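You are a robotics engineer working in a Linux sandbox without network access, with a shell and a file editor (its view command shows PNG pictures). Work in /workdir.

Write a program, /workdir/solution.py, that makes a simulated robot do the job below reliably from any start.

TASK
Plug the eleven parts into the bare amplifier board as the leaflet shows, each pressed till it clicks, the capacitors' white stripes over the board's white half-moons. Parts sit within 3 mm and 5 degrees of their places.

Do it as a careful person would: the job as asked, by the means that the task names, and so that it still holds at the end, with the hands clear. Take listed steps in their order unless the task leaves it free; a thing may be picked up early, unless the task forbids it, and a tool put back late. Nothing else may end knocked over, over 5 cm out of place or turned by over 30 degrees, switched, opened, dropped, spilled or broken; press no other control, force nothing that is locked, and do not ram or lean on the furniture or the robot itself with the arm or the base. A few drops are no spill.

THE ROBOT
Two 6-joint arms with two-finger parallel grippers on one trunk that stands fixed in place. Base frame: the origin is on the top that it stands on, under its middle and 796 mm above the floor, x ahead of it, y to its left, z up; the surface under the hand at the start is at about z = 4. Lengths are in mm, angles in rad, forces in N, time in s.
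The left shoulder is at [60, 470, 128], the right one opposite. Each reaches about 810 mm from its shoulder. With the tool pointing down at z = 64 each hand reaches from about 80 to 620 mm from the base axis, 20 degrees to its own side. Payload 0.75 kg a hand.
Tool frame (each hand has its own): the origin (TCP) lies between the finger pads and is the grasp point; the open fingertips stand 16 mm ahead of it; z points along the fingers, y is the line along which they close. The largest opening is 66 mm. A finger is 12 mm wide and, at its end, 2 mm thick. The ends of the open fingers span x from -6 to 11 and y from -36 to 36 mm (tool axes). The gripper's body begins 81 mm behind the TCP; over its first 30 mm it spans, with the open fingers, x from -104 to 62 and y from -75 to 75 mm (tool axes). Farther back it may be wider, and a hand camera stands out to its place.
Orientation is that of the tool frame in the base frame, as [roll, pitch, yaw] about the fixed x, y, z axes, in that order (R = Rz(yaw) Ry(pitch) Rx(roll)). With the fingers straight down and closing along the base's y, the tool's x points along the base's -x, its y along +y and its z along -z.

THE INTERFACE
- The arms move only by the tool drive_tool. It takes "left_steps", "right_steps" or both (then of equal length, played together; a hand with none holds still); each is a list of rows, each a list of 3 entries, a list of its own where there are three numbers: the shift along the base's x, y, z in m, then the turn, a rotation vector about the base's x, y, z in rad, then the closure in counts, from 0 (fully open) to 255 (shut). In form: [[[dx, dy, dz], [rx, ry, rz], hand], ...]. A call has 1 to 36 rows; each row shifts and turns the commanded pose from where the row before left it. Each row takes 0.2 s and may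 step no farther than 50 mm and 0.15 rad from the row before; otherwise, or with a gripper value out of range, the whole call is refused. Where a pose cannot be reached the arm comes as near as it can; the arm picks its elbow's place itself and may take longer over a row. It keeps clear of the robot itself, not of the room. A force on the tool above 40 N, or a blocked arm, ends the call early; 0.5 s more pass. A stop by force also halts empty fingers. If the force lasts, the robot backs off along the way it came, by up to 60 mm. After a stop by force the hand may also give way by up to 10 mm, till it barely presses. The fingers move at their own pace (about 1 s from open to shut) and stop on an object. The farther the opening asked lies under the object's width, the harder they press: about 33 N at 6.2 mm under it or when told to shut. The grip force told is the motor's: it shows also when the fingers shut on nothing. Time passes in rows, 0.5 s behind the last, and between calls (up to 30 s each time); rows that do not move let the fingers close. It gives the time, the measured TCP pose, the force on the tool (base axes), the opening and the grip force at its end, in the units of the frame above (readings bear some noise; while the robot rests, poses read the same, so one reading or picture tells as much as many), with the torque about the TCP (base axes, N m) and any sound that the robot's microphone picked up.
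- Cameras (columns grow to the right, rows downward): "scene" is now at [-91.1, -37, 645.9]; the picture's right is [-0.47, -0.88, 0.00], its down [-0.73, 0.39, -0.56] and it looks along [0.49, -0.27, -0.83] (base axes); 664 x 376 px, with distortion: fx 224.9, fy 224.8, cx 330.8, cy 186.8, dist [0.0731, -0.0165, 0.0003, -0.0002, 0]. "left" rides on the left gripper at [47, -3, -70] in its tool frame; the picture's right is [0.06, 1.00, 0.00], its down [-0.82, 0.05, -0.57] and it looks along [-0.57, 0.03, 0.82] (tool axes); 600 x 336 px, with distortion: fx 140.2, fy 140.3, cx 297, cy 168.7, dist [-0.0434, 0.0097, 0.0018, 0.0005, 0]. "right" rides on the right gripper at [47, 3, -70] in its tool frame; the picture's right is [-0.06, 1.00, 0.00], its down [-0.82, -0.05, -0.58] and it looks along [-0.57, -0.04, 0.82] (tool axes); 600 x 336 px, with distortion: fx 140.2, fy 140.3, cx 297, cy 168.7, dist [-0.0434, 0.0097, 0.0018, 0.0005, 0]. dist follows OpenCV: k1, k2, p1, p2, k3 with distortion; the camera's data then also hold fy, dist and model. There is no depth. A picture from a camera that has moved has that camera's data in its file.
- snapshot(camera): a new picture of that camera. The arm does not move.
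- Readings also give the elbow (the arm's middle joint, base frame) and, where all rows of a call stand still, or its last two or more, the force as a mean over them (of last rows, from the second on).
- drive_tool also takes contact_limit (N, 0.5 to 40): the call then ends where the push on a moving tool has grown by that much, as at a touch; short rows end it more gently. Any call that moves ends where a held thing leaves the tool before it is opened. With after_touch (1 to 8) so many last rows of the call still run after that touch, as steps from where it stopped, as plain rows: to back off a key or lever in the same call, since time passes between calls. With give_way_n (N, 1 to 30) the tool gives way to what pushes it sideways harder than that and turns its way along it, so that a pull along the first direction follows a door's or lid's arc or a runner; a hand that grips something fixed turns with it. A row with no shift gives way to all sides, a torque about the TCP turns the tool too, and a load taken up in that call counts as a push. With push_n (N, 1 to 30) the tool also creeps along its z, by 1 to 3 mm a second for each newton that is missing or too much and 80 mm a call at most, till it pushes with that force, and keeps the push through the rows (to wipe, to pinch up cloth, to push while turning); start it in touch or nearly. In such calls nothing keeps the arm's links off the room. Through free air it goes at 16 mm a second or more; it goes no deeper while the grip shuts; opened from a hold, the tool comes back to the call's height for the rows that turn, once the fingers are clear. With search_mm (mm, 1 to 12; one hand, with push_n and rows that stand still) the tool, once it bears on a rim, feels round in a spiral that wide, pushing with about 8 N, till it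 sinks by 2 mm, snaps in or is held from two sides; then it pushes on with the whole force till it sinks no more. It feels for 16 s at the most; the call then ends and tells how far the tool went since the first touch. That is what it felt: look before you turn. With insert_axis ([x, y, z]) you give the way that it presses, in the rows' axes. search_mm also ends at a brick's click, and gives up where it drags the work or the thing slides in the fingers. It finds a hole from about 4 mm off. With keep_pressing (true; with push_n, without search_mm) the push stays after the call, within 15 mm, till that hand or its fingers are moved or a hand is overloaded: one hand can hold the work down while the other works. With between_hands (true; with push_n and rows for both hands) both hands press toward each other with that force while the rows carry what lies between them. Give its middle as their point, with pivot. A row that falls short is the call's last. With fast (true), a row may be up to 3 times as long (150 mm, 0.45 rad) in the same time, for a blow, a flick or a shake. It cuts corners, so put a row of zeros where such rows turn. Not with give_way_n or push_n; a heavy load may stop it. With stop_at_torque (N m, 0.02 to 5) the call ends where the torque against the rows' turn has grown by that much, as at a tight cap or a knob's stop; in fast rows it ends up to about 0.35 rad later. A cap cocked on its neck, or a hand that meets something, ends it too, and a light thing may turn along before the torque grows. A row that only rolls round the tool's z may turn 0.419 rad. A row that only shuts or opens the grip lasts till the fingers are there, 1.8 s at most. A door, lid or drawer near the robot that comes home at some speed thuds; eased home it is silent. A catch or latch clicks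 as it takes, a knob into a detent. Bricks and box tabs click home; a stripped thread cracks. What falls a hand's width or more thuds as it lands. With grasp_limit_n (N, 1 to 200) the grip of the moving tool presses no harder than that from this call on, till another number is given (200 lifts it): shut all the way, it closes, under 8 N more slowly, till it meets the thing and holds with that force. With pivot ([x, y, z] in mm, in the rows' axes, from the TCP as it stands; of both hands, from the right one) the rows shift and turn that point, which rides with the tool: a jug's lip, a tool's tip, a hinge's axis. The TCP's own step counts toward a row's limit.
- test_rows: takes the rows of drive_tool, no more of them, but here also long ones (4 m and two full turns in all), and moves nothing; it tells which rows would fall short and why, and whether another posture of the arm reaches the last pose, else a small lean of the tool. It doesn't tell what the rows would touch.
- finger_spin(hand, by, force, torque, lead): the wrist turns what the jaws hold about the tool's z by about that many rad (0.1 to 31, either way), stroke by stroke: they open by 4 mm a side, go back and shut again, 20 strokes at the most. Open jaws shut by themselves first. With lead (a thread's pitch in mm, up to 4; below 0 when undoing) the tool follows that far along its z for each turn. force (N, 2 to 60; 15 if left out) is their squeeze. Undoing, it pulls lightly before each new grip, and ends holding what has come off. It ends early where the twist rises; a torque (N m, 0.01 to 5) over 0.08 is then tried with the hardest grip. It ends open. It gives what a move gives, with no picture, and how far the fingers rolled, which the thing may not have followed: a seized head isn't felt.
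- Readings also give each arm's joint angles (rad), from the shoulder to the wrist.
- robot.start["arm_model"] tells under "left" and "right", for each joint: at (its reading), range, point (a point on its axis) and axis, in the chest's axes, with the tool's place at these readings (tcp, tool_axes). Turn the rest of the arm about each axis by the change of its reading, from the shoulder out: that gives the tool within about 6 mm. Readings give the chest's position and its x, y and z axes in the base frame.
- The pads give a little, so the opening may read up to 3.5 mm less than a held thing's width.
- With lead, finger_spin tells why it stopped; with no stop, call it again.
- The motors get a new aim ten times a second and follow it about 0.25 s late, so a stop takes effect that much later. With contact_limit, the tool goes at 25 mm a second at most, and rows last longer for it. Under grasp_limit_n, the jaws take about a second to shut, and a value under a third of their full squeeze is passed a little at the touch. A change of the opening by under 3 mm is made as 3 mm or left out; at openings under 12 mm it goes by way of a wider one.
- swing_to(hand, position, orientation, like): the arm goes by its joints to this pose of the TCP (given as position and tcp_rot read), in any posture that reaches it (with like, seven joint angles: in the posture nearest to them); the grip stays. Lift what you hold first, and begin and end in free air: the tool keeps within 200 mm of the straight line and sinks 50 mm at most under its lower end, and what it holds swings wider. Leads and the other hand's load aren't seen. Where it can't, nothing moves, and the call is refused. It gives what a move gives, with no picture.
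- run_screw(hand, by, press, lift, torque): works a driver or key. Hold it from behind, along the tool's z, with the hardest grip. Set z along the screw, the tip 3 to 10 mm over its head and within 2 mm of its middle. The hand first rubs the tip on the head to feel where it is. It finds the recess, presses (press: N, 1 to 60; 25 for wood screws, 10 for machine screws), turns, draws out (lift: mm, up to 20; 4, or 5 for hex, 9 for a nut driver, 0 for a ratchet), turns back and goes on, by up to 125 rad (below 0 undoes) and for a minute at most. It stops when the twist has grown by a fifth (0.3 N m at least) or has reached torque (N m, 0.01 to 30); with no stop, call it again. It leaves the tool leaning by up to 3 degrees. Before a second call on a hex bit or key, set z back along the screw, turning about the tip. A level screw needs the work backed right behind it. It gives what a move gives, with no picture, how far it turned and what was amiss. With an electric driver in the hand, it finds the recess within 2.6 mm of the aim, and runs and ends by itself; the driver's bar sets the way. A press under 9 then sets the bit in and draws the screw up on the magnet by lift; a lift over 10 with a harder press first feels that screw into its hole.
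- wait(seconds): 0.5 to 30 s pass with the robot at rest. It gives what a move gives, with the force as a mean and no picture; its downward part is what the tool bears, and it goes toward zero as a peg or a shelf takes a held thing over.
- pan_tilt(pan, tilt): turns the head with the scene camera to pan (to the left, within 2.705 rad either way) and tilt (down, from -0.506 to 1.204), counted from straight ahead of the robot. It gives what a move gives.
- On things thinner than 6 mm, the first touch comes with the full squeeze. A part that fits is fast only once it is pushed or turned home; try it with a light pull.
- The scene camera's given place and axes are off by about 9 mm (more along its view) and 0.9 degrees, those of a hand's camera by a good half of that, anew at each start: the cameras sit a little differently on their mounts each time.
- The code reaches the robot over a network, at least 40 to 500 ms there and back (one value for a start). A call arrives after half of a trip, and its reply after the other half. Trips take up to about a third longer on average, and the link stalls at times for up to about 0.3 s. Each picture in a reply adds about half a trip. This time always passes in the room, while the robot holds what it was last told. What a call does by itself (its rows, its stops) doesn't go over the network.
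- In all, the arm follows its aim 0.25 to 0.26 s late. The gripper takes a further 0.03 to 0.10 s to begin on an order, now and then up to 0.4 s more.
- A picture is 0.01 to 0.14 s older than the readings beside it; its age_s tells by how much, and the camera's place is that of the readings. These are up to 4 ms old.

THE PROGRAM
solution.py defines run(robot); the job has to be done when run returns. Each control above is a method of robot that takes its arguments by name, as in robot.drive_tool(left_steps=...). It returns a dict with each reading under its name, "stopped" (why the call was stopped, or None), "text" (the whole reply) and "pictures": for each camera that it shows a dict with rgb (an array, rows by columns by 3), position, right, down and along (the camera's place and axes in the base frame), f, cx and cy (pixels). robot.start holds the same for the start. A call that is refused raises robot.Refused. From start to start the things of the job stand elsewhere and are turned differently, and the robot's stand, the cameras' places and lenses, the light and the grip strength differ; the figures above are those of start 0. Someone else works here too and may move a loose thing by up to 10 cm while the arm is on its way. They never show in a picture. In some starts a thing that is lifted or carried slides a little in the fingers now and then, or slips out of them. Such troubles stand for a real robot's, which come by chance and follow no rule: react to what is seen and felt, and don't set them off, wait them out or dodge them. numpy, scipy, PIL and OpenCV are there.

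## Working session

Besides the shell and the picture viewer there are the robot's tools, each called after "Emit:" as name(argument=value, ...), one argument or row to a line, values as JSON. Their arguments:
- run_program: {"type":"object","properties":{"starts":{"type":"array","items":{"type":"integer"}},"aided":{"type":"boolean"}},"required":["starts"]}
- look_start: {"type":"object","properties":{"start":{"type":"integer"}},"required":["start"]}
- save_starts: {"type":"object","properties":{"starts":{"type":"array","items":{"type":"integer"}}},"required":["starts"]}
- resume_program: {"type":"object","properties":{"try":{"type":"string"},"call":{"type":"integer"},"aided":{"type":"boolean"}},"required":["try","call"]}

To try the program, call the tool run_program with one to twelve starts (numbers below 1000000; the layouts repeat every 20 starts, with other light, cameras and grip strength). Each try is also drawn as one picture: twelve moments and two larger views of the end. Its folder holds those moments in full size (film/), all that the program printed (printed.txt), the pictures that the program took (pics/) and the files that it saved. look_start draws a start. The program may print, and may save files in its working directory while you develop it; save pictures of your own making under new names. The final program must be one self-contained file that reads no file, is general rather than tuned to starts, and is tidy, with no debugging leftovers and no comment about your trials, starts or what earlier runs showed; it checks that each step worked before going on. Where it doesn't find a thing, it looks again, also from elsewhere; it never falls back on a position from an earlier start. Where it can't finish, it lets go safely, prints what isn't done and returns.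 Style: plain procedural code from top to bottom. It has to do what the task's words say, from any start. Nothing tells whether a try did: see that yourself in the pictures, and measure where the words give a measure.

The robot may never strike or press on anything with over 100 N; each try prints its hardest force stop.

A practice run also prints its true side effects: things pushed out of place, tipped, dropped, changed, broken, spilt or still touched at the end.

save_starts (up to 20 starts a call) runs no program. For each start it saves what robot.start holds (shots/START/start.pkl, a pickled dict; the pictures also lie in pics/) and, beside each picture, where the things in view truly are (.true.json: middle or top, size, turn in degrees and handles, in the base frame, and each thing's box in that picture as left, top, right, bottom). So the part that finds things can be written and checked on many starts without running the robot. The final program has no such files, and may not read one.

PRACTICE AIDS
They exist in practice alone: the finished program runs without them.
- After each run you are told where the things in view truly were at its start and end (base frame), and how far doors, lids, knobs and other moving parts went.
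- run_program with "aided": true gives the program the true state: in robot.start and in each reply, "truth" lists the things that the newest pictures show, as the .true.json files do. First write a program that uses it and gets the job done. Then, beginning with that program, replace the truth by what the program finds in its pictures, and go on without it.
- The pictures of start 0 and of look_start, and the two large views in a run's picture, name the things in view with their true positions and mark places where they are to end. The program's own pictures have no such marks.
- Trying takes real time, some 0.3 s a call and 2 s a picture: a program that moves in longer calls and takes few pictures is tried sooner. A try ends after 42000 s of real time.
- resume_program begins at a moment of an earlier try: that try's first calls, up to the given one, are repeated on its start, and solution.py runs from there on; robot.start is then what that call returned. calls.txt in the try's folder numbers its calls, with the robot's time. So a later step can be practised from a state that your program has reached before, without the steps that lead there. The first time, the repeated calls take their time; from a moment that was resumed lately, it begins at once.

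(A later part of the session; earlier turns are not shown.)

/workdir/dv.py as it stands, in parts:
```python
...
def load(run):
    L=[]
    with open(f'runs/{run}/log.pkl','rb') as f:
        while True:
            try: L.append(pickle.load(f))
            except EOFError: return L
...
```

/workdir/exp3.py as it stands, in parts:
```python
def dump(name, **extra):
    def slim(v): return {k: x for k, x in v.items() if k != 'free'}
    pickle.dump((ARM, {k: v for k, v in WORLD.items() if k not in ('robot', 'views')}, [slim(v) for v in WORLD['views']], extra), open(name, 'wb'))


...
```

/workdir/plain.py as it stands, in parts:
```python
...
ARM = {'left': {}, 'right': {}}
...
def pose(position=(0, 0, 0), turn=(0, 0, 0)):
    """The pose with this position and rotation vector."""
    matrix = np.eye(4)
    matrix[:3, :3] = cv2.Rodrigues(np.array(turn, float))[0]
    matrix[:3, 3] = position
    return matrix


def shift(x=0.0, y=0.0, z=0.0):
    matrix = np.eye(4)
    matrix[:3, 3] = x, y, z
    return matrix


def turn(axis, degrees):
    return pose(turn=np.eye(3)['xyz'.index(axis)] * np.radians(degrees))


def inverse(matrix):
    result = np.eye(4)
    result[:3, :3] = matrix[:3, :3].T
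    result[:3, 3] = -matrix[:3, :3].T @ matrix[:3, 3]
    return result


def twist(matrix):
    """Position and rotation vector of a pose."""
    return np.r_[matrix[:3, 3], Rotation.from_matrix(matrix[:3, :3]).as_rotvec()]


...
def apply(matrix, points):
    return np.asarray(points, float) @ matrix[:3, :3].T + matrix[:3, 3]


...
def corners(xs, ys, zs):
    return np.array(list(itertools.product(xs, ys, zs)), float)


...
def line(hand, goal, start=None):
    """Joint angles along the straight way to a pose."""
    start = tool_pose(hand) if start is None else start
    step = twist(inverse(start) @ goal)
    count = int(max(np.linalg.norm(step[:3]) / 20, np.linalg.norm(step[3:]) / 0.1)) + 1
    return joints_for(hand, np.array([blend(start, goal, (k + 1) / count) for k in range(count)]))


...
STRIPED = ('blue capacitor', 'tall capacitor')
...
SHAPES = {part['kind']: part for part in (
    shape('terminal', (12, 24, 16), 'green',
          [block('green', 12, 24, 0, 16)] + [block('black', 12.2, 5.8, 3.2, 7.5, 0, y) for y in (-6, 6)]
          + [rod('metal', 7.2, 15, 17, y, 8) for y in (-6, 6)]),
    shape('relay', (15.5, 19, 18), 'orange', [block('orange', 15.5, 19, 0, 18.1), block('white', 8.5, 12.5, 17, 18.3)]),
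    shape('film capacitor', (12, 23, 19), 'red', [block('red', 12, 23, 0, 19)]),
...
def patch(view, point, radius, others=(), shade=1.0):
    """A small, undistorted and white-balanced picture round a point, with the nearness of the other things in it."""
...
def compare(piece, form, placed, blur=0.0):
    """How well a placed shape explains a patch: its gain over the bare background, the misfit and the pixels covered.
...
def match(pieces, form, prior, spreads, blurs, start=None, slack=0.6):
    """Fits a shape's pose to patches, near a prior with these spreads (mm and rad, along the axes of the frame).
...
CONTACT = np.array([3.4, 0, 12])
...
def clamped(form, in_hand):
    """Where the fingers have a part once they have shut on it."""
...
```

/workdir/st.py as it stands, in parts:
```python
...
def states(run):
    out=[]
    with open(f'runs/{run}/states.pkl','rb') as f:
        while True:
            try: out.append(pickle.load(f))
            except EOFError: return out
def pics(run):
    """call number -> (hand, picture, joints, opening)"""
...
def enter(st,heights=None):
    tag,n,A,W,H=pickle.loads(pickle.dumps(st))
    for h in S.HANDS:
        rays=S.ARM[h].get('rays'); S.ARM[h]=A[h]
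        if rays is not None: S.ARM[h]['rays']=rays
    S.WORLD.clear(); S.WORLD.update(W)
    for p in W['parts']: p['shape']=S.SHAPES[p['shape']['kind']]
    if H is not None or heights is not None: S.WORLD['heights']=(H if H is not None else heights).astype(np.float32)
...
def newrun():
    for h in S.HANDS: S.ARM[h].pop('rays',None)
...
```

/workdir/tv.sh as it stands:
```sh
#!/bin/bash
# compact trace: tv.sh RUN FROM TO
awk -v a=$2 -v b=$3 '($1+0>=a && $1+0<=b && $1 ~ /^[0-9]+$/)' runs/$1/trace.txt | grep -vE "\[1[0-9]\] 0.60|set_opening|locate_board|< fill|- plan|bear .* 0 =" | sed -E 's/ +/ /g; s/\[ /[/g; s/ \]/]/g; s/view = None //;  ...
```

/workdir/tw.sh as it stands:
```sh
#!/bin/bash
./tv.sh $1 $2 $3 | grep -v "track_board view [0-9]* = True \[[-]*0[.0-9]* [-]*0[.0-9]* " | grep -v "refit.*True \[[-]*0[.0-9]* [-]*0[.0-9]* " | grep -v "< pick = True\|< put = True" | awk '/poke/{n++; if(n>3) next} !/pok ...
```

```bash
cd /workdir
cat > g6.py <<'EOF'
# collect holds from runs -> holds.pkl
import sys,pickle,numpy as np,plain as S,st
out=[]
for r in sys.argv[2:]:
    ST=st.states(r); P=st.pics(r); st.newrun(); first=None
    for s in ST:
        if s[0]=='pick': first=None
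        if s[0]!='measure_grip': continue
        st.enter(s); v=P[s[1]]; h=v['hand']; part=S.ARM[h]['held']
        if part is None: continue
        if first is None: first=dict(kind=part['shape']['kind'],inhand=part['in hand'].copy(),plumb=part['plumb'].copy(),straight=part['straight'],views=[],run=r,hand=h,eye=S.ARM[h]['eye']); out.append(first)
        if len(first['views'])<3:
            v=st.view(P,s[1]); first['views'].append({k:v[k] for k in v})
pickle.dump(out,open(sys.argv[1],'wb')); print(len(out),sum(len(o['views']) for o in out))
EOF
python g6.py holds.pkl 011_start52 011_start42 011_start46 011_start41 011_start47 011_start44
cat > g7.py <<'EOF'
import pickle,numpy as np,plain as S,sys
from plain import *
np.set_printoptions(precision=1,suppress=True,linewidth=200)
H=pickle.load(open('holds.pkl','rb'))
def trial(o,view,lean0):
    form=SHAPES[o['kind']]; frame=turn('y',np.degrees(np.arctan2(o['plumb'][0],o['plumb'][2])))
    truth=inverse(frame)@clamped(form,o['inhand']); pivot=apply(inverse(frame),CONTACT)
    tips=apply(truth,(0,0,-6))
    prior=pose(pivot,(0,np.radians(lean0),0))@shift(*-pivot)@truth
    prior=shift(z=tips[2]-apply(prior,(0,0,-6))[2])@prior
    close=dict(view,camera=inverse(frame)@o['eye'])
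    pieces=[patch(close,apply(prior,form['middle']),np.linalg.norm(form['size'])/2+14,shade=0.35)]
    rolling=np.r_[0,0,0,abs(prior[:3,2])*0.1*(form['kind'] in STRIPED and not o['straight'])]
    def best(xs,leans,spreads):
        starts=[pose(pivot+(x,0,0),(0,l,0))@shift(*-pivot)@prior for x,l,_ in corners(xs,leans,[0])]
        starts.sort(key=lambda s:compare(pieces[0],form,s,0.7)[0]@(-1,1,0))
        fits=[match(pieces,form,prior,rolling+spreads,(1,0.5,0.5,0,0),s,0.2) for s in starts[:2]]
        return max(fits,key=lambda e:e[1]@(1,-1,0))
    f,v=best((-4,-2,0,2,4),[0],(2,0.2,0.02,0.002,0.001,0.002))
    g,w=best((-3,0,3),(-0.2,0,0.2),(3,0.2,0.02,0.002,0.15,0.002))
    return [apply(f,(0,0,-6))[0]-tips[0],v[1]/max(v[2],1),apply(g,(0,0,-6))[0]-tips[0],np.degrees(twist(g@inverse(truth))[4]),w[1]/max(w[2],1),(w[0]-w[1]-v[0]+v[1])/max(v[2],1)]
R=[]
for o in H:
    for k,view in enumerate(o['views'][:2]):
        R.append((o['kind'],o['run'][-2:],k,[trial(o,view,l) for l in (0,10,-10)]))
pickle.dump(R,open('g7.pkl','wb'))
A=np.array([r[3] for r in R])
for kind in SHAPES:
    m=np.array([r[0]==kind for r in R])
    if not m.any(): continue
    for j,l in enumerate((0,10,-10)):
        a=A[m,j]; print(kind[:6],m.sum(),l,'firm x',np.percentile(a[:,0],[5,50,95]),'free x',np.percentile(a[:,2],[5,50,95]),'lean',np.percentile(a[:,3],[5,25,50,75,95]),'ratio',np.round(np.percentile(a[:,4]/a[:,1],[5,50,95]),2).tolist())
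EOF
time python g7.py
```

```text
68 185
termin 56 0 firm x [-0.5  0.2  1. ] free x [-5.1  0.1  1.4] lean [-4.7 -1.   0.2  1.5 12.9] ratio [0.9, 0.99, 1.3]
termin 56 10 firm x [-7.4 -2.6  1.3] free x [-5.2 -0.8  1.1] lean [-8.2 -2.   0.9  2.2 13.6] ratio [0.39, 0.56, 0.98]
termin 56 -10 firm x [-0.5  3.3  8.6] free x [-1.5  0.6  6.4] lean [-6.4 -1.   0.5  2.6 11.5] ratio [0.37, 0.58, 0.99]
relay 51 0 firm x [-0.5  0.2  1.9] free x [-1.7 -0.   1.8] lean [-1.9 -0.1  0.8  2.6  4.8] ratio [0.89, 0.98, 1.02]
relay 51 10 firm x [-8.1 -2.6  2.2] free x [-3.7 -0.7  1.7] lean [-5.5 -1.2  0.9  3.3  5.2] ratio [0.43, 0.73, 0.94]
relay 51 -10 firm x [-0.8  3.1  8.7] free x [-1.1  0.1  6.4] lean [-5.3  0.2  1.   2.9  9.7] ratio [0.3, 0.64, 1.0]
film c 6 0 firm x [-0.7  0.5  2.6] free x [-0.7 -0.1  2.7] lean [-1.4  0.9  2.1  3.   4.2] ratio [0.85, 0.96, 1.02]
film c 6 10 firm x [-1.9 -1.6  4.6] free x [-1.5 -0.1  4.2] lean [-0.3  0.5  1.5  2.   4.3] ratio [0.57, 0.78, 0.99]
film c 6 -10 firm x [1.  1.2 2.8] free x [0.4 0.9 1.5] lean [-6.4 -3.8 -0.1  2.3  3.9] ratio [0.47, 0.8, 0.96]
choke 4 0 firm x [-1.1 -0.5  0.3] free x [-2.  -1.  -0.2] lean [0.8 1.8 2.2 2.6 3.2] ratio [0.97, 1.05, 1.23]
choke 4 10 firm x [-4.  -3.4 -2.8] free x [-2.1 -1.  -0.1] lean [1.  1.7 2.5 3.4 3.9] ratio [0.3, 0.48, 0.56]
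choke 4 -10 firm x [2.9 3.4 4.1] free x [-1.8 -0.7  0.4] lean [0.1 0.3 1.1 2.2 3. ] ratio [0.44, 0.5, 0.76]
blue c 4 0 firm x [0.1 0.4 1.1] free x [-1.4  0.2  0.6] lean [-1.1 -0.4  0.5  2.2  4.4] ratio [0.9, 0.97, 1.0]
blue c 4 10 firm x [-3.9 -2.6 -2. ] free x [-1.7  0.4  0.7] lean [-0.4  0.3  1.   2.6  5.6] ratio [0.63, 0.71, 0.91]
blue c 4 -10 firm x [3.2 5.8 8. ] free x [-0.7  0.5  1. ] lean [-1.2 -0.2  0.9  2.4  4.2] ratio [0.51, 0.69, 1.08]
tall c 4 0 firm x [0.2 0.4 0.8] free x [-0.8  0.2  0.4] lean [0.  0.2 0.7 1.3 2.1] ratio [0.99, 1.03, 1.14]
tall c 4 10 firm x [-4.8 -4.7 -4.5] free x [-0.5  0.3  0.4] lean [0.2 0.5 0.9 1.4 1.9] ratio [0.43, 0.49, 0.59]
tall c 4 -10 firm x [3.4 6.4 7.3] free x [-0.6  0.3  0.5] lean [0.2 0.4 0.9 1.5 2.2] ratio [0.57, 0.72, 0.81]
cooler 4 0 firm x [-0.5 -0.4 -0. ] free x [-0.8 -0.   2. ] lean [-10.4  -3.8  -0.5   0.2   0.5] ratio [0.91, 1.0, 1.04]
cooler 4 10 firm x [-5.8 -4.  -2.1] free x [-0.4  0.   0.8] lean [-2.7 -1.1 -0.3 -0.1  0.2] ratio [0.54, 0.72, 0.89]
cooler 4 -10 firm x [1.8 5.1 5.9] free x [-0.2  0.2  2.1] lean [-10.5  -3.7  -0.7  -0.4   0.1] ratio [0.61, 0.82, 0.98]
transf 4 0 firm x [-0.2  0.   0.4] free x [-0.5 -0.2  0.1] lean [0.4 0.4 0.5 0.7 0.9] ratio [0.98, 1.0, 1.02]
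transf 4 10 firm x [-3.7 -3.6 -3.5] free x [-0.4 -0.   0.2] lean [0.6 0.6 0.8 1.  1.1] ratio [0.7, 0.84, 0.9]
transf 4 -10 firm x [4.5 5.  5.5] free x [-0.4 -0.   0.3] lean [0.5 0.5 0.7 0.9 1.1] ratio [0.34, 0.37, 0.41]
real	2m11.396s
user	2m10.763s
sys	0m0.169s
```

```bash
cd /workdir && wc -l src/*.py devlog.py
```

```text
   203 src/10_base.py
   208 src/20_move.py
   357 src/30_see.py
   211 src/40_shapes.py
   506 src/50_find.py
   164 src/60_plan.py
   274 src/65_handle.py
   116 src/70_main.py
    87 devlog.py
  2126 total
```

```bash
cd /workdir && cat src/10_base.py src/20_move.py
```

```text
"""Plugs the eleven parts into the amplifier board, in the order of the leaflet.

Lengths are in mm, poses are 4x4 matrices, and the world frame is the robot's base frame.
"""
import heapq
import itertools

import cv2
import numpy as np
from scipy.ndimage import map_coordinates
from scipy.spatial import ConvexHull
from scipy.spatial.transform import Rotation

HANDS = ('left', 'right')
ARM = {'left': {}, 'right': {}}
WORLD = {}


# ---------------------------------------------------------------- geometry

def pose(position=(0, 0, 0), turn=(0, 0, 0)):
    """The pose with this position and rotation vector."""
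    matrix = np.eye(4)
    matrix[:3, :3] = cv2.Rodrigues(np.array(turn, float))[0]
    matrix[:3, 3] = position
    return matrix


def shift(x=0.0, y=0.0, z=0.0):
    matrix = np.eye(4)
    matrix[:3, 3] = x, y, z
    return matrix


def turn(axis, degrees):
    return pose(turn=np.eye(3)['xyz'.index(axis)] * np.radians(degrees))


def inverse(matrix):
    result = np.eye(4)
    result[:3, :3] = matrix[:3, :3].T
    result[:3, 3] = -matrix[:3, :3].T @ matrix[:3, 3]
    return result


def twist(matrix):
    """Position and rotation vector of a pose."""
    return np.r_[matrix[:3, 3], Rotation.from_matrix(matrix[:3, :3]).as_rotvec()]


def nudge(values):
    return pose(values[:3], values[3:6])


def apply(matrix, points):
    return np.asarray(points, float) @ matrix[:3, :3].T + matrix[:3, 3]


def blend(first, second, share):
    """The pose this share of the way from the first to the second."""
    return first @ nudge(twist(inverse(first) @ second) * share)


def heading(matrix):
    return np.degrees(np.arctan2(matrix[1, 0], matrix[0, 0]))


def corners(xs, ys, zs):
    return np.array(list(itertools.product(xs, ys, zs)), float)


def fit(residuals, start, rounds):
    """Gauss-Newton on unknowns that are scaled to about one."""
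    values = np.array(start, float)
    for _ in range(rounds):
        misfit = residuals(values)
        slopes = np.array([residuals(values + step) - misfit for step in np.eye(len(values)) * 1e-3]).T * 1e3
        weights = 1 / np.sqrt(1 + (misfit / 3) ** 2)
        values -= np.linalg.lstsq(slopes * weights[:, None], misfit * weights, rcond=None)[0]
    return values


# ---------------------------------------------------------------- the arms' kinematics

SIDE = {'left': 1, 'right': -1}
DOWN = turn('y', 180)
JOINT_AXES = (2, 1, 1, 2, 1, 2)
LINKS = np.array([[0, 0, 0], [0, 0, 0], [59.55, 0, 300], [0, 0, 200], [0, 0, 100], [0, 0, 95]])
TOOL_LENGTH = 104.7
JOINT_LOW = np.array([-2.9, -1.7, 0.42, -2.9, 0.2, -2.9])
JOINT_HIGH = np.array([2.9, 1.15, 2.9, 2.9, 2.12, 2.9])
# How far each joint stays behind its aim by friction (unloaded, and more by load), and how far it droops by load.
JOINT_PLAY = np.array([[1.9, 3, 4, 2.5, 3, 3.2], [0, 11.5, 4.5, 0, 0, 0]]) / 1000
JOINT_DROOP = np.array([0, 21.5, 8, 7, 5, 0]) / 1000
JOINT_STIFFNESS = np.array([200, 270, 227, 200, 200, 200]) * 1000  # N mm a rad
# Expected size of an arm's errors: joint zeros, shoulder pose, finger pose, and sag of the two wrist joints.
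ARM_ERRORS = np.r_[[0.025] * 6, [2.0] * 3, [0.005] * 3, [0.7] * 3, [0.005] * 3, [0.004] * 2]


def shoulder(hand):
    return shift(60, 470 * SIDE[hand], 128)


def forward(hand, joints):
    """The tool's pose as the motors read it."""
    matrix = shoulder(hand)
    for link, axis, angle in zip(LINKS, JOINT_AXES, joints):
        step = shift(*link)
        a, b = (axis + 1) % 3, (axis + 2) % 3
        step[a, a] = step[b, b] = np.cos(angle)
        step[b, a] = np.sin(angle)
        step[a, b] = -step[b, a]
        matrix = matrix @ step
    return matrix @ shift(z=TOOL_LENGTH)


def backward(hand, poses):
    """The joint angles (elbow up) for one pose or an array of poses; NaN out of reach."""
    wrist = poses[..., :3, 3] - (LINKS[5, 2] + TOOL_LENGTH) * poses[..., :3, 2] - shoulder(hand)[:3, 3]
    upper, lower = np.linalg.norm(LINKS[2]), LINKS[3, 2] + LINKS[4, 2]
    kink = np.arctan2(LINKS[2, 0], LINKS[2, 2])
    span = np.linalg.norm(wrist, axis=-1)
    span = np.where((span < upper + lower) & (span > 50), span, np.nan)
    waist = np.arctan2(wrist[..., 1], wrist[..., 0])
    lift = np.arccos(wrist[..., 2] / span) - np.arccos((upper**2 + span**2 - lower**2) / (2 * upper * span)) - kink
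    elbow = np.arccos((span**2 - upper**2 - lower**2) / (2 * upper * lower)) + kink
    cw, sw, cp, sp = np.cos(waist), np.sin(waist), np.cos(lift + elbow), np.sin(lift + elbow)
    forearm = np.stack([np.stack([cw * cp, sw * cp, -sp], -1), np.stack([-sw, cw, 0 * sw], -1),
                        np.stack([cw * sp, sw * sp, cp], -1)], -2)
    m = forearm @ poses[..., :3, :3]
    return np.stack([waist, lift, elbow, np.arctan2(m[..., 1, 2], m[..., 0, 2]),
                     np.arccos(np.clip(m[..., 2, 2], -1, 1)), np.arctan2(m[..., 2, 1], -m[..., 2, 0])], -1)


def loads(joints):
    """The pull of the arm's weight on each joint, up to about one."""
    lift, pitch, roll, bend = joints[..., 1], joints[..., 1] + joints[..., 2], joints[..., 3], joints[..., 4]
    elbow = np.sin(pitch) + 0.35 * (np.sin(pitch) * np.cos(bend) + np.cos(pitch) * np.cos(roll) * np.sin(bend))
    forearm = -np.sin(pitch) * np.sin(roll) * np.sin(bend)
    wrist = np.sin(pitch) * np.cos(roll) * np.cos(bend) + np.cos(pitch) * np.sin(bend)
    return np.stack([0 * lift, 0.7 * np.sin(lift + 0.2) + elbow / 2, elbow, forearm, wrist, 0 * lift], -1)


def sag(joints, errors):
    """How far the joints truly stand from their readings."""
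    return errors[:6] + loads(joints) * [0, 0, 0, errors[18], errors[19], 0]


def mounting(hand, errors):
    return shoulder(hand) @ nudge(errors[6:12]) @ inverse(shoulder(hand))


def tool_pose(hand, joints=None, errors=None):
    """Where the fingers truly are."""
    joints = ARM[hand]['joints'] if joints is None else joints
    errors = ARM[hand]['errors'] if errors is None else errors
    return mounting(hand, errors) @ forward(hand, joints + sag(joints, errors)) @ nudge(errors[12:18])


def joints_for(hand, poses):
    """The readings at which the fingers truly have these poses."""
    errors = ARM[hand]['errors']
    joints = backward(hand, inverse(mounting(hand, errors)) @ poses @ inverse(nudge(errors[12:18])))
    return joints - sag(joints, errors)


def reachable(joints, margin=0.0):
    return np.all((joints > JOINT_LOW + margin) & (joints < JOINT_HIGH - margin), axis=-1)


# ---------------------------------------------------------------- the gripper's shape

TIP = np.array([3.4, 0, 16])
WIDEST = 66.0
# Sections through one finger: z, x from and to, and y from and to (counted from half the opening).
FINGER = np.array([[16, -1.4, 8.2, 0, 2.1], [-22, -15.4, 16.1, 4, 18.3], [-45, -24, 26, 6.3, 29], [-60, -30, 27, 7, 33]])
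# Boxes round the rail, the mount on the far side, the camera and the wrist.
GRIPPER_BOXES = (((-32, 32), (-77, 77), (-110, -78)), ((-106, -30), (-27, 27), (-135, -100)),
                 ((34, 65), (-16, 16), (-94, -63)), ((-40, 40), (-42, 42), (-230, -110)))


def finger_section(section, opening, side):
    z, x0, x1, y0, y1 = section
    return corners((x0, x1), (side * (opening / 2 + y0), side * (opening / 2 + y1)), [z])


def finger_points(opening):
    """Points on the surface of both fingers."""
    points = []
    for z in (16, 13, 10, 6, 1, -5, -13, -22, -33, -45, -60):
        x0, x1, y0, y1 = (np.interp(-z, -FINGER[:, 0], FINGER[:, k]) for k in range(1, 5))
        ys = opening / 2 + np.array([y0, y1])
        points.append(corners(np.linspace(x0, x1, 3 if z > 0 else 4), np.r_[ys, -ys], [z]))
    return np.concatenate(points)


def body_points():
    grids = [[np.linspace(low, high, 2 + int((high - low) / step)) for (low, high), step in zip(box, (20, 20, 70))]
             for box in GRIPPER_BOXES]
    return np.concatenate([corners(*grid) for grid in grids])


BODY_POINTS = body_points()


# ---------------------------------------------------------------- moving

def listen(reply):
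    """Counts the clicks of parts that go home and of parts that come out."""
    for sound in ('snap', 'pop'):
        WORLD[sound + 's'] += sound in str(reply.get('heard'))
    return reply


def read(reply):
    """Takes over the readings of a reply."""
    for hand in HANDS:
        matrix = pose(reply[hand + '_position'], Rotation.from_euler('xyz', reply[hand + '_tcp_rot']).as_rotvec())
        ARM[hand].update(joints=backward(hand, matrix), opening=reply[hand + '_opening'])
    return listen(reply)


def swing(hand, goal):
    """Moves by the joints to a pose as the motors read it, which also leaves their aim known."""
    aim, mirror = backward(hand, goal), -SIDE[hand]
    like = np.insert(aim * [mirror, 1, 1, mirror, 1, mirror], 2, 0)
    read(WORLD['robot'].swing_to(hand=hand, position=goal[:3, 3].tolist(), like=like.tolist(),
                                 orientation=Rotation.from_matrix(goal[:3, :3]).as_euler('xyz').tolist()))
    ARM[hand].update(aim=aim, sides=np.zeros(6))


def drive(hand, aims, speed=40.0, rest=1):
    """Sends the motors' aim through these joint angles, at so many mm a row, and rests for some rows.

    Where the held part is lost on the way, what is known of the bench becomes stale.
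    """
    arm = ARM[hand]
    rows, last = [], forward(hand, arm['aim'])
    for aim in (aim for aim in aims if np.isfinite(aim).all()):
        change = aim - arm['aim']
        length = np.linalg.norm(forward(hand, aim)[:3, 3] - last[:3, 3])
        count = int(max(length / speed, np.linalg.norm(change) / min(0.12, speed / 200))) + 1
        while True:
            poses = [last] + [forward(hand, arm['aim'] + change * (k + 1) / count) for k in range(count)]
            steps = [(b[:3, 3] - a[:3, 3], twist(b @ inverse(a))[3:]) for a, b in zip(poses, poses[1:])]
            if all(np.linalg.norm(move) < 49 and np.linalg.norm(spin) < 0.147 for move, spin in steps):
                break
            count += 1
        rows += [[(move / 1000).tolist(), spin.tolist(), arm['closure']] for move, spin in steps]
        arm['aim'], last = aim, poses[-1]
    rows += [[[0, 0, 0], [0, 0, 0], arm['closure']]] * rest
    reply = {'stopped': None}
    for first in range(0, len(rows), 36):
        reply = read(WORLD['robot'].drive_tool(**{hand + '_steps': rows[first:first + 36]}))
        if reply['stopped']:
            arm.update(aim=arm['joints'].copy(), sides=np.zeros(6))
            break
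    if arm['held'] is not None and (arm['opening'] < 7 or 'left the tool' in str(reply['stopped'])):
        arm['held'], WORLD['stale'] = None, True
    return reply


def play(joints):
    return JOINT_PLAY[0] + JOINT_PLAY[1] * abs(loads(joints))


def motor_aim(joints, sides):
    """The aim at which the joints come to rest at these angles, when they turn to these sides."""
    return joints - JOINT_DROOP * loads(joints) + sides * play(joints)


def follow(hand, path, speed=40.0, rest=1):
    """Takes the joints through a path."""
    arm = ARM[hand]
    aims, last = [], arm['joints']
    for joints in filter(reachable, path):
        sides = np.where(abs(joints - last) > 0.0004, np.sign(joints - last), arm['sides'])
        if speed < 30 and np.any(sides != arm['sides']):
            aims.append(motor_aim(last, sides))
        aims.append(motor_aim(joints, sides))
        arm['sides'], last = sides, joints
    return drive(hand, aims, speed, rest)


def line(hand, goal, start=None):
    """Joint angles along the straight way to a pose."""
    start = tool_pose(hand) if start is None else start
    step = twist(inverse(start) @ goal)
    count = int(max(np.linalg.norm(step[:3]) / 20, np.linalg.norm(step[3:]) / 0.1)) + 1
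    return joints_for(hand, np.array([blend(start, goal, (k + 1) / count) for k in range(count)]))


def lower(hand, goal, height, depth):
    """Takes the tool to a height over a pose, and lowers it through that pose to a depth under it.

    Each joint is first turned back past its play, so that it comes from the same side every time.
    """
    if tool_pose(hand)[2, 3] > goal[2, 3] + height + 10:
        follow(hand, line(hand, shift(z=height + 4) @ goal), 10, rest=0)
    high, near, deep = joints_for(hand, np.array([shift(z=z) @ goal for z in (height + 2, height, -depth)]))
    sides = ARM[hand]['sides'] = np.where(deep > near - 0.0002, 1, -1)
    back = motor_aim(high - 0.003 * sides, -sides)
    return drive(hand, [back, back, motor_aim(near, sides), motor_aim(deep, sides)], 4.5)


def bear(hand, point, force):
    """Has a point of the tool push straight down with a force; with none, the joints go slack where they are."""
    joints = ARM[hand]['joints']
    drops = [(apply(tool_pose(hand), point) - apply(tool_pose(hand, joints + step), point))[2] for step in np.eye(6) * 1e-4]
    wind = force * np.array(drops) * 1e4 / JOINT_STIFFNESS
    sides = ARM[hand]['sides'] = np.clip(wind / play(joints), -1, 1)
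    return drive(hand, [motor_aim(joints, sides) + wind], 6)


def set_opening(hand, opening):
    ARM[hand]['closure'] = int(round(np.clip(255 * (1 - opening / WIDEST), 0, 255)))
    return drive(hand, [])


# ---------------------------------------------------------------- keeping clear

CELL = 1.5
MAP_ORIGIN = np.array([0.0, -660.0])
MAP_SHAPE = (440, 880)


def cells(points):
    return (np.asarray(points)[..., :2] - MAP_ORIGIN) / CELL


def raise_map(heights, points):
    """Enters a convex thing into a height map."""
    outline = cv2.convexHull(np.round(cells(points)[:, ::-1] * 16).astype(np.int32))
    mask = cv2.fillConvexPoly(np.zeros(MAP_SHAPE, np.uint8), outline, 1, shift=4) > 0
    heights[mask] = np.maximum(heights[mask], points[:, 2].max())


def headroom(heights, poses, points):
    """The least height of the points over the map, for one pose or an array of poses."""
    world = (poses[..., :3, :3] @ points.T + poses[..., :3, 3:]).astype(np.float32)
    rows = np.clip((world[..., 0, :] - MAP_ORIGIN[0]) / CELL + 0.5, 0, MAP_SHAPE[0] - 1).astype(int)
    columns = np.clip((world[..., 1, :] - MAP_ORIGIN[1]) / CELL + 0.5, 0, MAP_SHAPE[1] - 1).astype(int)
    return (world[..., 2, :] - heights[rows, columns]).min(-1)


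def widened(heights, margin):
    size = 2 * int(round(abs(margin) / CELL)) + 1
    return (cv2.dilate if margin > 0 else cv2.erode)(heights, cv2.getStructuringElement(cv2.MORPH_ELLIPSE, (size, size)))


def hand_points(hand):
    """Points on the gripper and on what it holds."""
    points = [finger_points(ARM[hand]['opening']), BODY_POINTS]
    part = ARM[hand]['held']
    if part is not None:
        points.append(apply(part['in hand'], part['shape']['hull']))
    return np.concatenate(points)


def route(hand, goal):
    """A path of joint angles to a pose that keeps well above everything, or None."""
    heights, points = widened(height_map(), 10), hand_points(hand)
    start, best = tool_pose(hand), None
    for lift, back in ((0, 0), (25, 0), (50, 0), (80, 0), (50, 50), (80, 50), (80, 110), (130, 110)):
        level = min(start[2, 3], goal[2, 3]) + lift
        raised = [shift(-back, 0, max(0, level - end[2, 3])) @ end for end in (start, goal)]
        stops = [joints_for(hand, end) for end in raised]
        if not reachable(np.array(stops)).all():
            continue
        count = int(np.abs(stops[1] - stops[0]).max() / 0.04) + 2
        between = np.array([tool_pose(hand, joints) for joints in np.linspace(*stops, count)])
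        room = headroom(heights, between, points).min()
        path = list(line(hand, raised[0])) if np.abs(raised[0] - start).max() > 1 else []
        path += [stops[1]] + (list(line(hand, goal, raised[1])) if np.abs(raised[1] - goal).max() > 1 else [])
        if np.isfinite(path).all() and (best is None or room > best[0]):
            best = room, path
            if room > 12:
                break
    return best[1] if best is not None and best[0] > 4 else None


def travel(hand, goal):
    """Goes to a pose through free air, by way of the parking pose if need be; tells whether it got there."""
    path = route(hand, goal)
    if path is None and not np.array_equal(goal, parking_pose(hand)) and park(hand):
        path = route(hand, goal)
    if path is None or follow(hand, path, rest=2)['stopped']:
        return False
    if abs(ARM[hand]['joints'] - path[-1]).max() > 0.03:
        swing(hand, forward(hand, path[-1]))
    return True


def over(hand, goal, least):
    """The pose over a goal, by so many mm at least, at which the hand is clear of everything."""
    needed = 14 - headroom(widened(height_map(), 10), goal, hand_points(hand))
    options = [shift(z=height) @ goal for height in np.linspace(max(needed, least), least, 5)]
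    return next((option for option in options if reachable(joints_for(hand, option), 0.02)), options[-1])


def rise(hand, least=20.0):
    """Takes a hand straight up into free air."""
    follow(hand, line(hand, over(hand, tool_pose(hand), least)), 12)


def parking_pose(hand):
    return shift(210, 350 * SIDE[hand], 230) @ DOWN


def park(hand):
    return travel(hand, parking_pose(hand))
```

```bash
cd /workdir && cat src/65_handle.py
```

```text
# ---------------------------------------------------------------- taking parts

def holding(hand):
    return ARM[hand]['held'] is not None


def roomy_opening(part, tool, width):
    """The widest opening, up to well over a part's width, that leaves the fingers clear at a pose."""
    heights = widened(height_map(part), 3)
    return width + next((room for room in (16, 11) if headroom(heights, tool, finger_points(width + room)) > 1), GRIP_ROOM)


def clamped(form, in_hand):
    """Where the fingers have a part once they have shut on it."""
    if abs(in_hand[1, 2]) > 0.7:
        ends = apply(in_hand, form['hull'])[:, 1]
        return shift(y=-(ends.min() + ends.max()) / 2) @ in_hand
    across = in_hand[1, :3] * (1, 1, 0)
    if not form['round']:
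        across *= abs(across) == abs(across).max()
    square = pose(turn=np.cross(in_hand[:3, :3] @ across / np.linalg.norm(across), (0, 1, 0)))
    in_hand = shift(*CONTACT) @ square @ shift(*-CONTACT) @ in_hand
    in_hand[1, 3] = 0
    return in_hand


def measure_grip(hand, view):
    """Corrects the held part's pose in the fingers from a picture.

    One picture tells depth and lean poorly, so these stay as they were where the part last rested, unless it has plainly slid.
    """
    part = ARM[hand]['held']
    form, frame = part['shape'], turn('y', np.degrees(np.arctan2(part['plumb'][0], part['plumb'][2])))
    prior = inverse(frame) @ clamped(form, part['in hand'])
    close = dict(view, camera=inverse(frame) @ ARM[hand]['eye'])
    pieces = [patch(close, apply(prior, form['middle']), np.linalg.norm(form['size']) / 2 + 14, shade=0.35)]
    rolling = np.r_[0, 0, 0, abs(prior[:3, 2]) * 0.1 * (form['kind'] in STRIPED and not part['straight'])]
    pivot = apply(inverse(frame), CONTACT)

    def best_fit(xs, zs, leans, spreads):
        starts = [pose(pivot + (x, 0, z), (0, lean, 0)) @ shift(*-pivot) @ prior for x, z, lean in corners(xs, zs, leans)]
        starts.sort(key=lambda start: compare(pieces[0], form, start, 0.7)[0] @ (-1, 1, 0))
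        fits = [match(pieces, form, prior, rolling + spreads, (1, 0.5, 0.5, 0, 0), start, 0.2) for start in starts[:2]]
        return max(fits, key=lambda entry: entry[1] @ (1, -1, 0))

    firm, verdict = best_fit((-4, -2, 0, 2, 4), [0], [0], (2, 0.2, 0.02, 0.002, 0.001, 0.002))
    slid, better = best_fit(range(-9, 10, 3), (-9, -4.5, 0, 4.5), (-0.25, 0, 0.25), (5, 0.2, 5, 0.01, 0.2, 0.01))
    distance, angle = difference(form, firm, slid)
    plain = (distance > 2.5 or angle > 0.12) and (better - verdict) @ (1, -1, 0) > 0.25 * verdict[2]
    part['in hand'] = frame @ (slid if plain else firm)


def settle(hand, goal, height, depth=0.0):
    """Lowers the tool to a pose, again with a corrected aim while it misses; tells whether it got near.

    With a depth it aims so far under the pose, to set something down.
    """
    correction, part = np.zeros(3), ARM[hand]['held']
    for gain in (0.7, 0.5, 0.4, 0.3):
        if lower(hand, shift(*correction) @ goal, height, depth)['stopped'] or ARM[hand]['held'] is not part:
            return False
        miss = apply(tool_pose(hand), CONTACT) - apply(goal, CONTACT)
        if np.hypot(*miss[:2]) < 1.2 and (depth or abs(miss[2]) < 1.5):
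            break
        correction -= gain * np.clip(miss, -3, 3) * (1, 1, not depth)
    return np.linalg.norm(miss) < 3 + depth


def approach(part, hand, goal):
    """Brings the open fingers round a part, by way of two looks at it; tells whether they got there."""
    form, fingers = part['shape'], finger_points(ARM[hand]['opening'])
    clear = max(apply(part['pose'], form['hull'])[:, 2].max() - apply(goal, fingers)[:, 2].min(),
                -headroom(widened(height_map(), 3), goal, fingers))
    if not travel(hand, over(hand, goal, clear + 20)):
        return False
    for height in (clear + 6, None):
        before = part['pose'] @ shift(*form['middle'])
        if not refit(part, [look(hand)]):
            return False
        yaw = twist(part['pose'] @ inverse(before))[5]
        goal = pose(middle_of(part), (0, 0, yaw)) @ shift(*-before[:3, 3]) @ goal
        if height is not None:
            follow(hand, line(hand, shift(z=height) @ goal), 12)
    return settle(hand, goal, clear + 1)


def pick(part, hand, grasp, width):
    """Takes a part by a grasp and lifts it; tells whether the hand holds it."""
    form = part['shape']
    call_up(hand)
    set_opening(hand, roomy_opening(part, part['pose'] @ grasp, width))
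    if approach(part, hand, part['pose'] @ grasp):
        placed, stands = part['pose'], [stand for stand in WORLD['stands'] if lies_on(stand, middle_of(part))]
        part['straight'] = part['straight'] and upright(placed) and len(stands) > 0
        if part['straight'] and form['round']:
            placed = placed @ turn('z', (heading(inverse(placed) @ stands[0]['pose']) + 90) % 180 - 90)
        set_opening(hand, 0)
        if abs(ARM[hand]['opening'] + PAD_GIVE - width) < (3.5 if abs(grasp[2, 1]) > 0.7 else 1.7):
            part.update({'in hand': clamped(form, inverse(tool_pose(hand)) @ placed), 'plumb': tool_pose(hand)[2, :3],
                         'pose': None, 'site': None, 'failed': [], 'inspected': False})
            ARM[hand]['held'] = part
            rise(hand)
            return holding(hand)
        set_opening(hand, max(width, ARM[hand]['opening']) + GRIP_ROOM)
    part['failed'].append((hand, grasp))
    part['sure'] = False
    rise(hand)
    return False


# ---------------------------------------------------------------- placing parts

PRESS_FORCES = (16, 21, 26, 30, 33)
POKES = 14


def let_go(hand):
    """Opens the fingers without a load on them, and lifts the hand clear."""
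    part = ARM[hand]['held']
    bear(hand, CONTACT, 0)
    part['pose'], ARM[hand]['held'] = tool_pose(hand) @ part['in hand'], None
    width = ARM[hand]['opening'] + PAD_GIVE
    set_opening(hand, min(roomy_opening(part, tool_pose(hand), width), width + 11))
    rise(hand)


def set_aside(hand):
    """Lays the held part on a free spot of the table, whichever way it is held."""
    part = ARM[hand]['held']
    for spot in sorted(table_spots(widened(height_map(), 12)), key=lambda spot: -spot[1] * SIDE[hand]):
        goal = shift(*spot) @ DOWN
        goal[2, 3] += spot[2] - apply(goal, hand_points(hand))[:, 2].min()
        if holding(hand) and travel(hand, over(hand, goal, 20)):
            lower(hand, goal, 3, 4)
            break
    if holding(hand):
        let_go(hand)
    part.update(sure=False, straight=False)


def tool_at(hand, place):
    return place_pose(place) @ inverse(ARM[hand]['held']['in hand'])


def sight(hand, place, reach):
    """Measures the grip and the place in a new picture; tells whether the place was found."""
    view = look(hand)
    measure_grip(hand, view)
    if place['kind'] == 'board':
        return track_board(view, reach)
    return place['kind'] == 'table' or track_stand(place['stand'], view, place_pose(place)[:3, 3])


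def hover(hand, place):
    return travel(hand, over(hand, tool_at(hand, place), 30)) and holding(hand)


def poke(hand, place, offset):
    """Sets the held part's pins down at an offset (x, y and yaw) from a place. Gives the offset at which they came down."""
    part = ARM[hand]['held']
    aim = place_pose(place) @ pose((*offset[:2], PIN_LENGTH), (0, 0, offset[2]))
    lower(hand, aim @ inverse(part['in hand']), 2.5, 7)
    landed = inverse(place_pose(place)) @ tool_pose(hand) @ part['in hand']
    return np.r_[apply(landed, (0, 0, -PIN_LENGTH))[:2], np.radians(heading(landed))]


def chances(form, place, misses, softness):
    """How likely the pins are to go in where they miss their place by so much in x, y and yaw."""
    across = abs(misses[..., 0]) + abs(misses[..., 2]) * form['tips'][1, 1]
    distance = np.hypot(across, misses[..., 1]) if place['kind'] == 'board' else across - 0.4
    return 0.45 - 0.45 * np.tanh((distance - 0.9) / softness)


def touch_off(hand, place):
    """Sets the pins down beside their place, which tells how far they stand out of the hand. Gives the miss, or None."""
    part, heights = ARM[hand]['held'], widened(height_map(), 1.5)
    points = np.r_[finger_points(ARM[hand]['opening']), apply(part['in hand'], part['shape']['body'])]
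    reach = 3.5 if place['kind'] == 'board' else 5.5
    aside = max((reach, -reach), key=lambda x: headroom(heights, place_pose(place) @ shift(x) @ inverse(part['in hand']), points))
    miss = poke(hand, place, (aside, 0, 0)) - (aside, 0, 0)
    tool = tool_pose(hand)
    excess = (tool @ part['in hand'])[2, 3] - PIN_LENGTH - place_pose(place)[2, 3]
    if not (holding(hand) and -5.5 < excess < 12):
        return None
    part.update({'in hand': inverse(tool) @ shift(z=-excess) @ tool @ part['in hand'], 'plumb': tool[2, :3]})
    return miss


def feel_in(hand, place):
    """Pokes the held part's pins at their holes or slot till they sink in; tells whether they did.

    Each poke goes where the holes most likely are, given the spots at which the pins have met the rim.
    """
    form = ARM[hand]['held']['shape']
    miss = touch_off(hand, place)
    if miss is None:
        return False
    pins = apply(ARM[hand]['held']['in hand'], (0, 0, -PIN_LENGTH))
    rims, correction = [apply(tool_pose(hand), pins)[2]], -0.5 * miss
    sight(hand, place, 3)
    spots = np.random.default_rng(0).standard_t(3, (1500, 3)) * (0.5, 0.5, 0.04 if form['round'] else 0.01)
    weights = np.ones(len(spots))
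    for _ in range(POKES):
        target = spots[np.argmax(chances(form, place, spots[:300, None] - spots, 0.7) @ weights)]
        landed = poke(hand, place, target + correction)
        level = apply(tool_pose(hand), pins)[2]
        if not holding(hand) or level < np.median(rims) - 2:
            return holding(hand)
        rims.append(level)
        weights *= 1 - chances(form, place, landed - spots, 0.3)
        correction += (target - landed) * max(1 / (len(rims) + 1), 0.2)
    return False


def press(hand, point, snaps):
    """Pushes down harder and harder; tells whether more than so many clicks have been heard."""
    for force in PRESS_FORCES:
        if WORLD['snaps'] > snaps or bear(hand, point, force)['stopped']:
            break
    return WORLD['snaps'] > snaps


def put(hand, place):
    """Brings the held part to a place and lets go of it there; tells whether that was done."""
    part, snaps, pops = ARM[hand]['held'], WORLD['snaps'], WORLD['pops']
    if not hover(hand, place):
        return False
    if not sight(hand, place, 12) and not (place['kind'] == 'board' and locate_board(hand) and holding(hand) and hover(hand, place)):
        WORLD['stale'] = True
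        return False
    standing = place['kind'] in ('board', 'slot')
    if not (feel_in(hand, place) if standing else settle(hand, tool_at(hand, place), 3, 4)):
        rise(hand)
        return False
    if place['kind'] == 'board':
        press(hand, part['in hand'][:3, 3], snaps)
    elif standing:
        bear(hand, part['in hand'][:3, 3], 6)
    if not holding(hand):
        rise(hand)
        return False
    let_go(hand)
    part.update(site=place.get('site'), fast=WORLD['snaps'] - snaps > WORLD['pops'] - pops, sure=standing)
    if place['kind'] == 'board':
        part['pose'] = place_pose(place)
    elif standing:
        part['sure'] = refit(part, [look(hand)])
    return True


def press_on_top(part):
    """Presses a part that stands in its holes with the shut fingertips; tells whether it clicked.

    Where the fingertips meet nothing, the part counts as lost.
    """
    hand, top, snaps = 'right', shift(z=part['shape']['size'][2]), WORLD['snaps']
    tools = np.array([attitude(yaw, pitch) @ shift(*-TIP) for yaw, pitch in itertools.product(range(-180, 180, 30), (0, -12, 12))])
    goals = part['pose'] @ top @ tools
    tool = tools[np.argmin(awkwardness(hand, goals) + crowding(goals, np.zeros(len(goals)), clearance_maps(part)) + 10 * goals[:, 2, 2])]
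    call_up(hand)
    set_opening(hand, 0)
    if not travel(hand, over(hand, part['pose'] @ top @ tool, 25)):
        return False
    track_board(look(hand), 12)
    settle(hand, part['pose'] @ top @ shift(z=1) @ tool, 4, 7)
    if abs(apply(tool_pose(hand), TIP)[2] - (part['pose'] @ top)[2, 3] - 0.5) < 3.5:
        press(hand, TIP, snaps)
    else:
        part.update(pose=None, site=None, fast=False)
        WORLD['stale'] = True
    rise(hand)
    return WORLD['snaps'] > snaps
```

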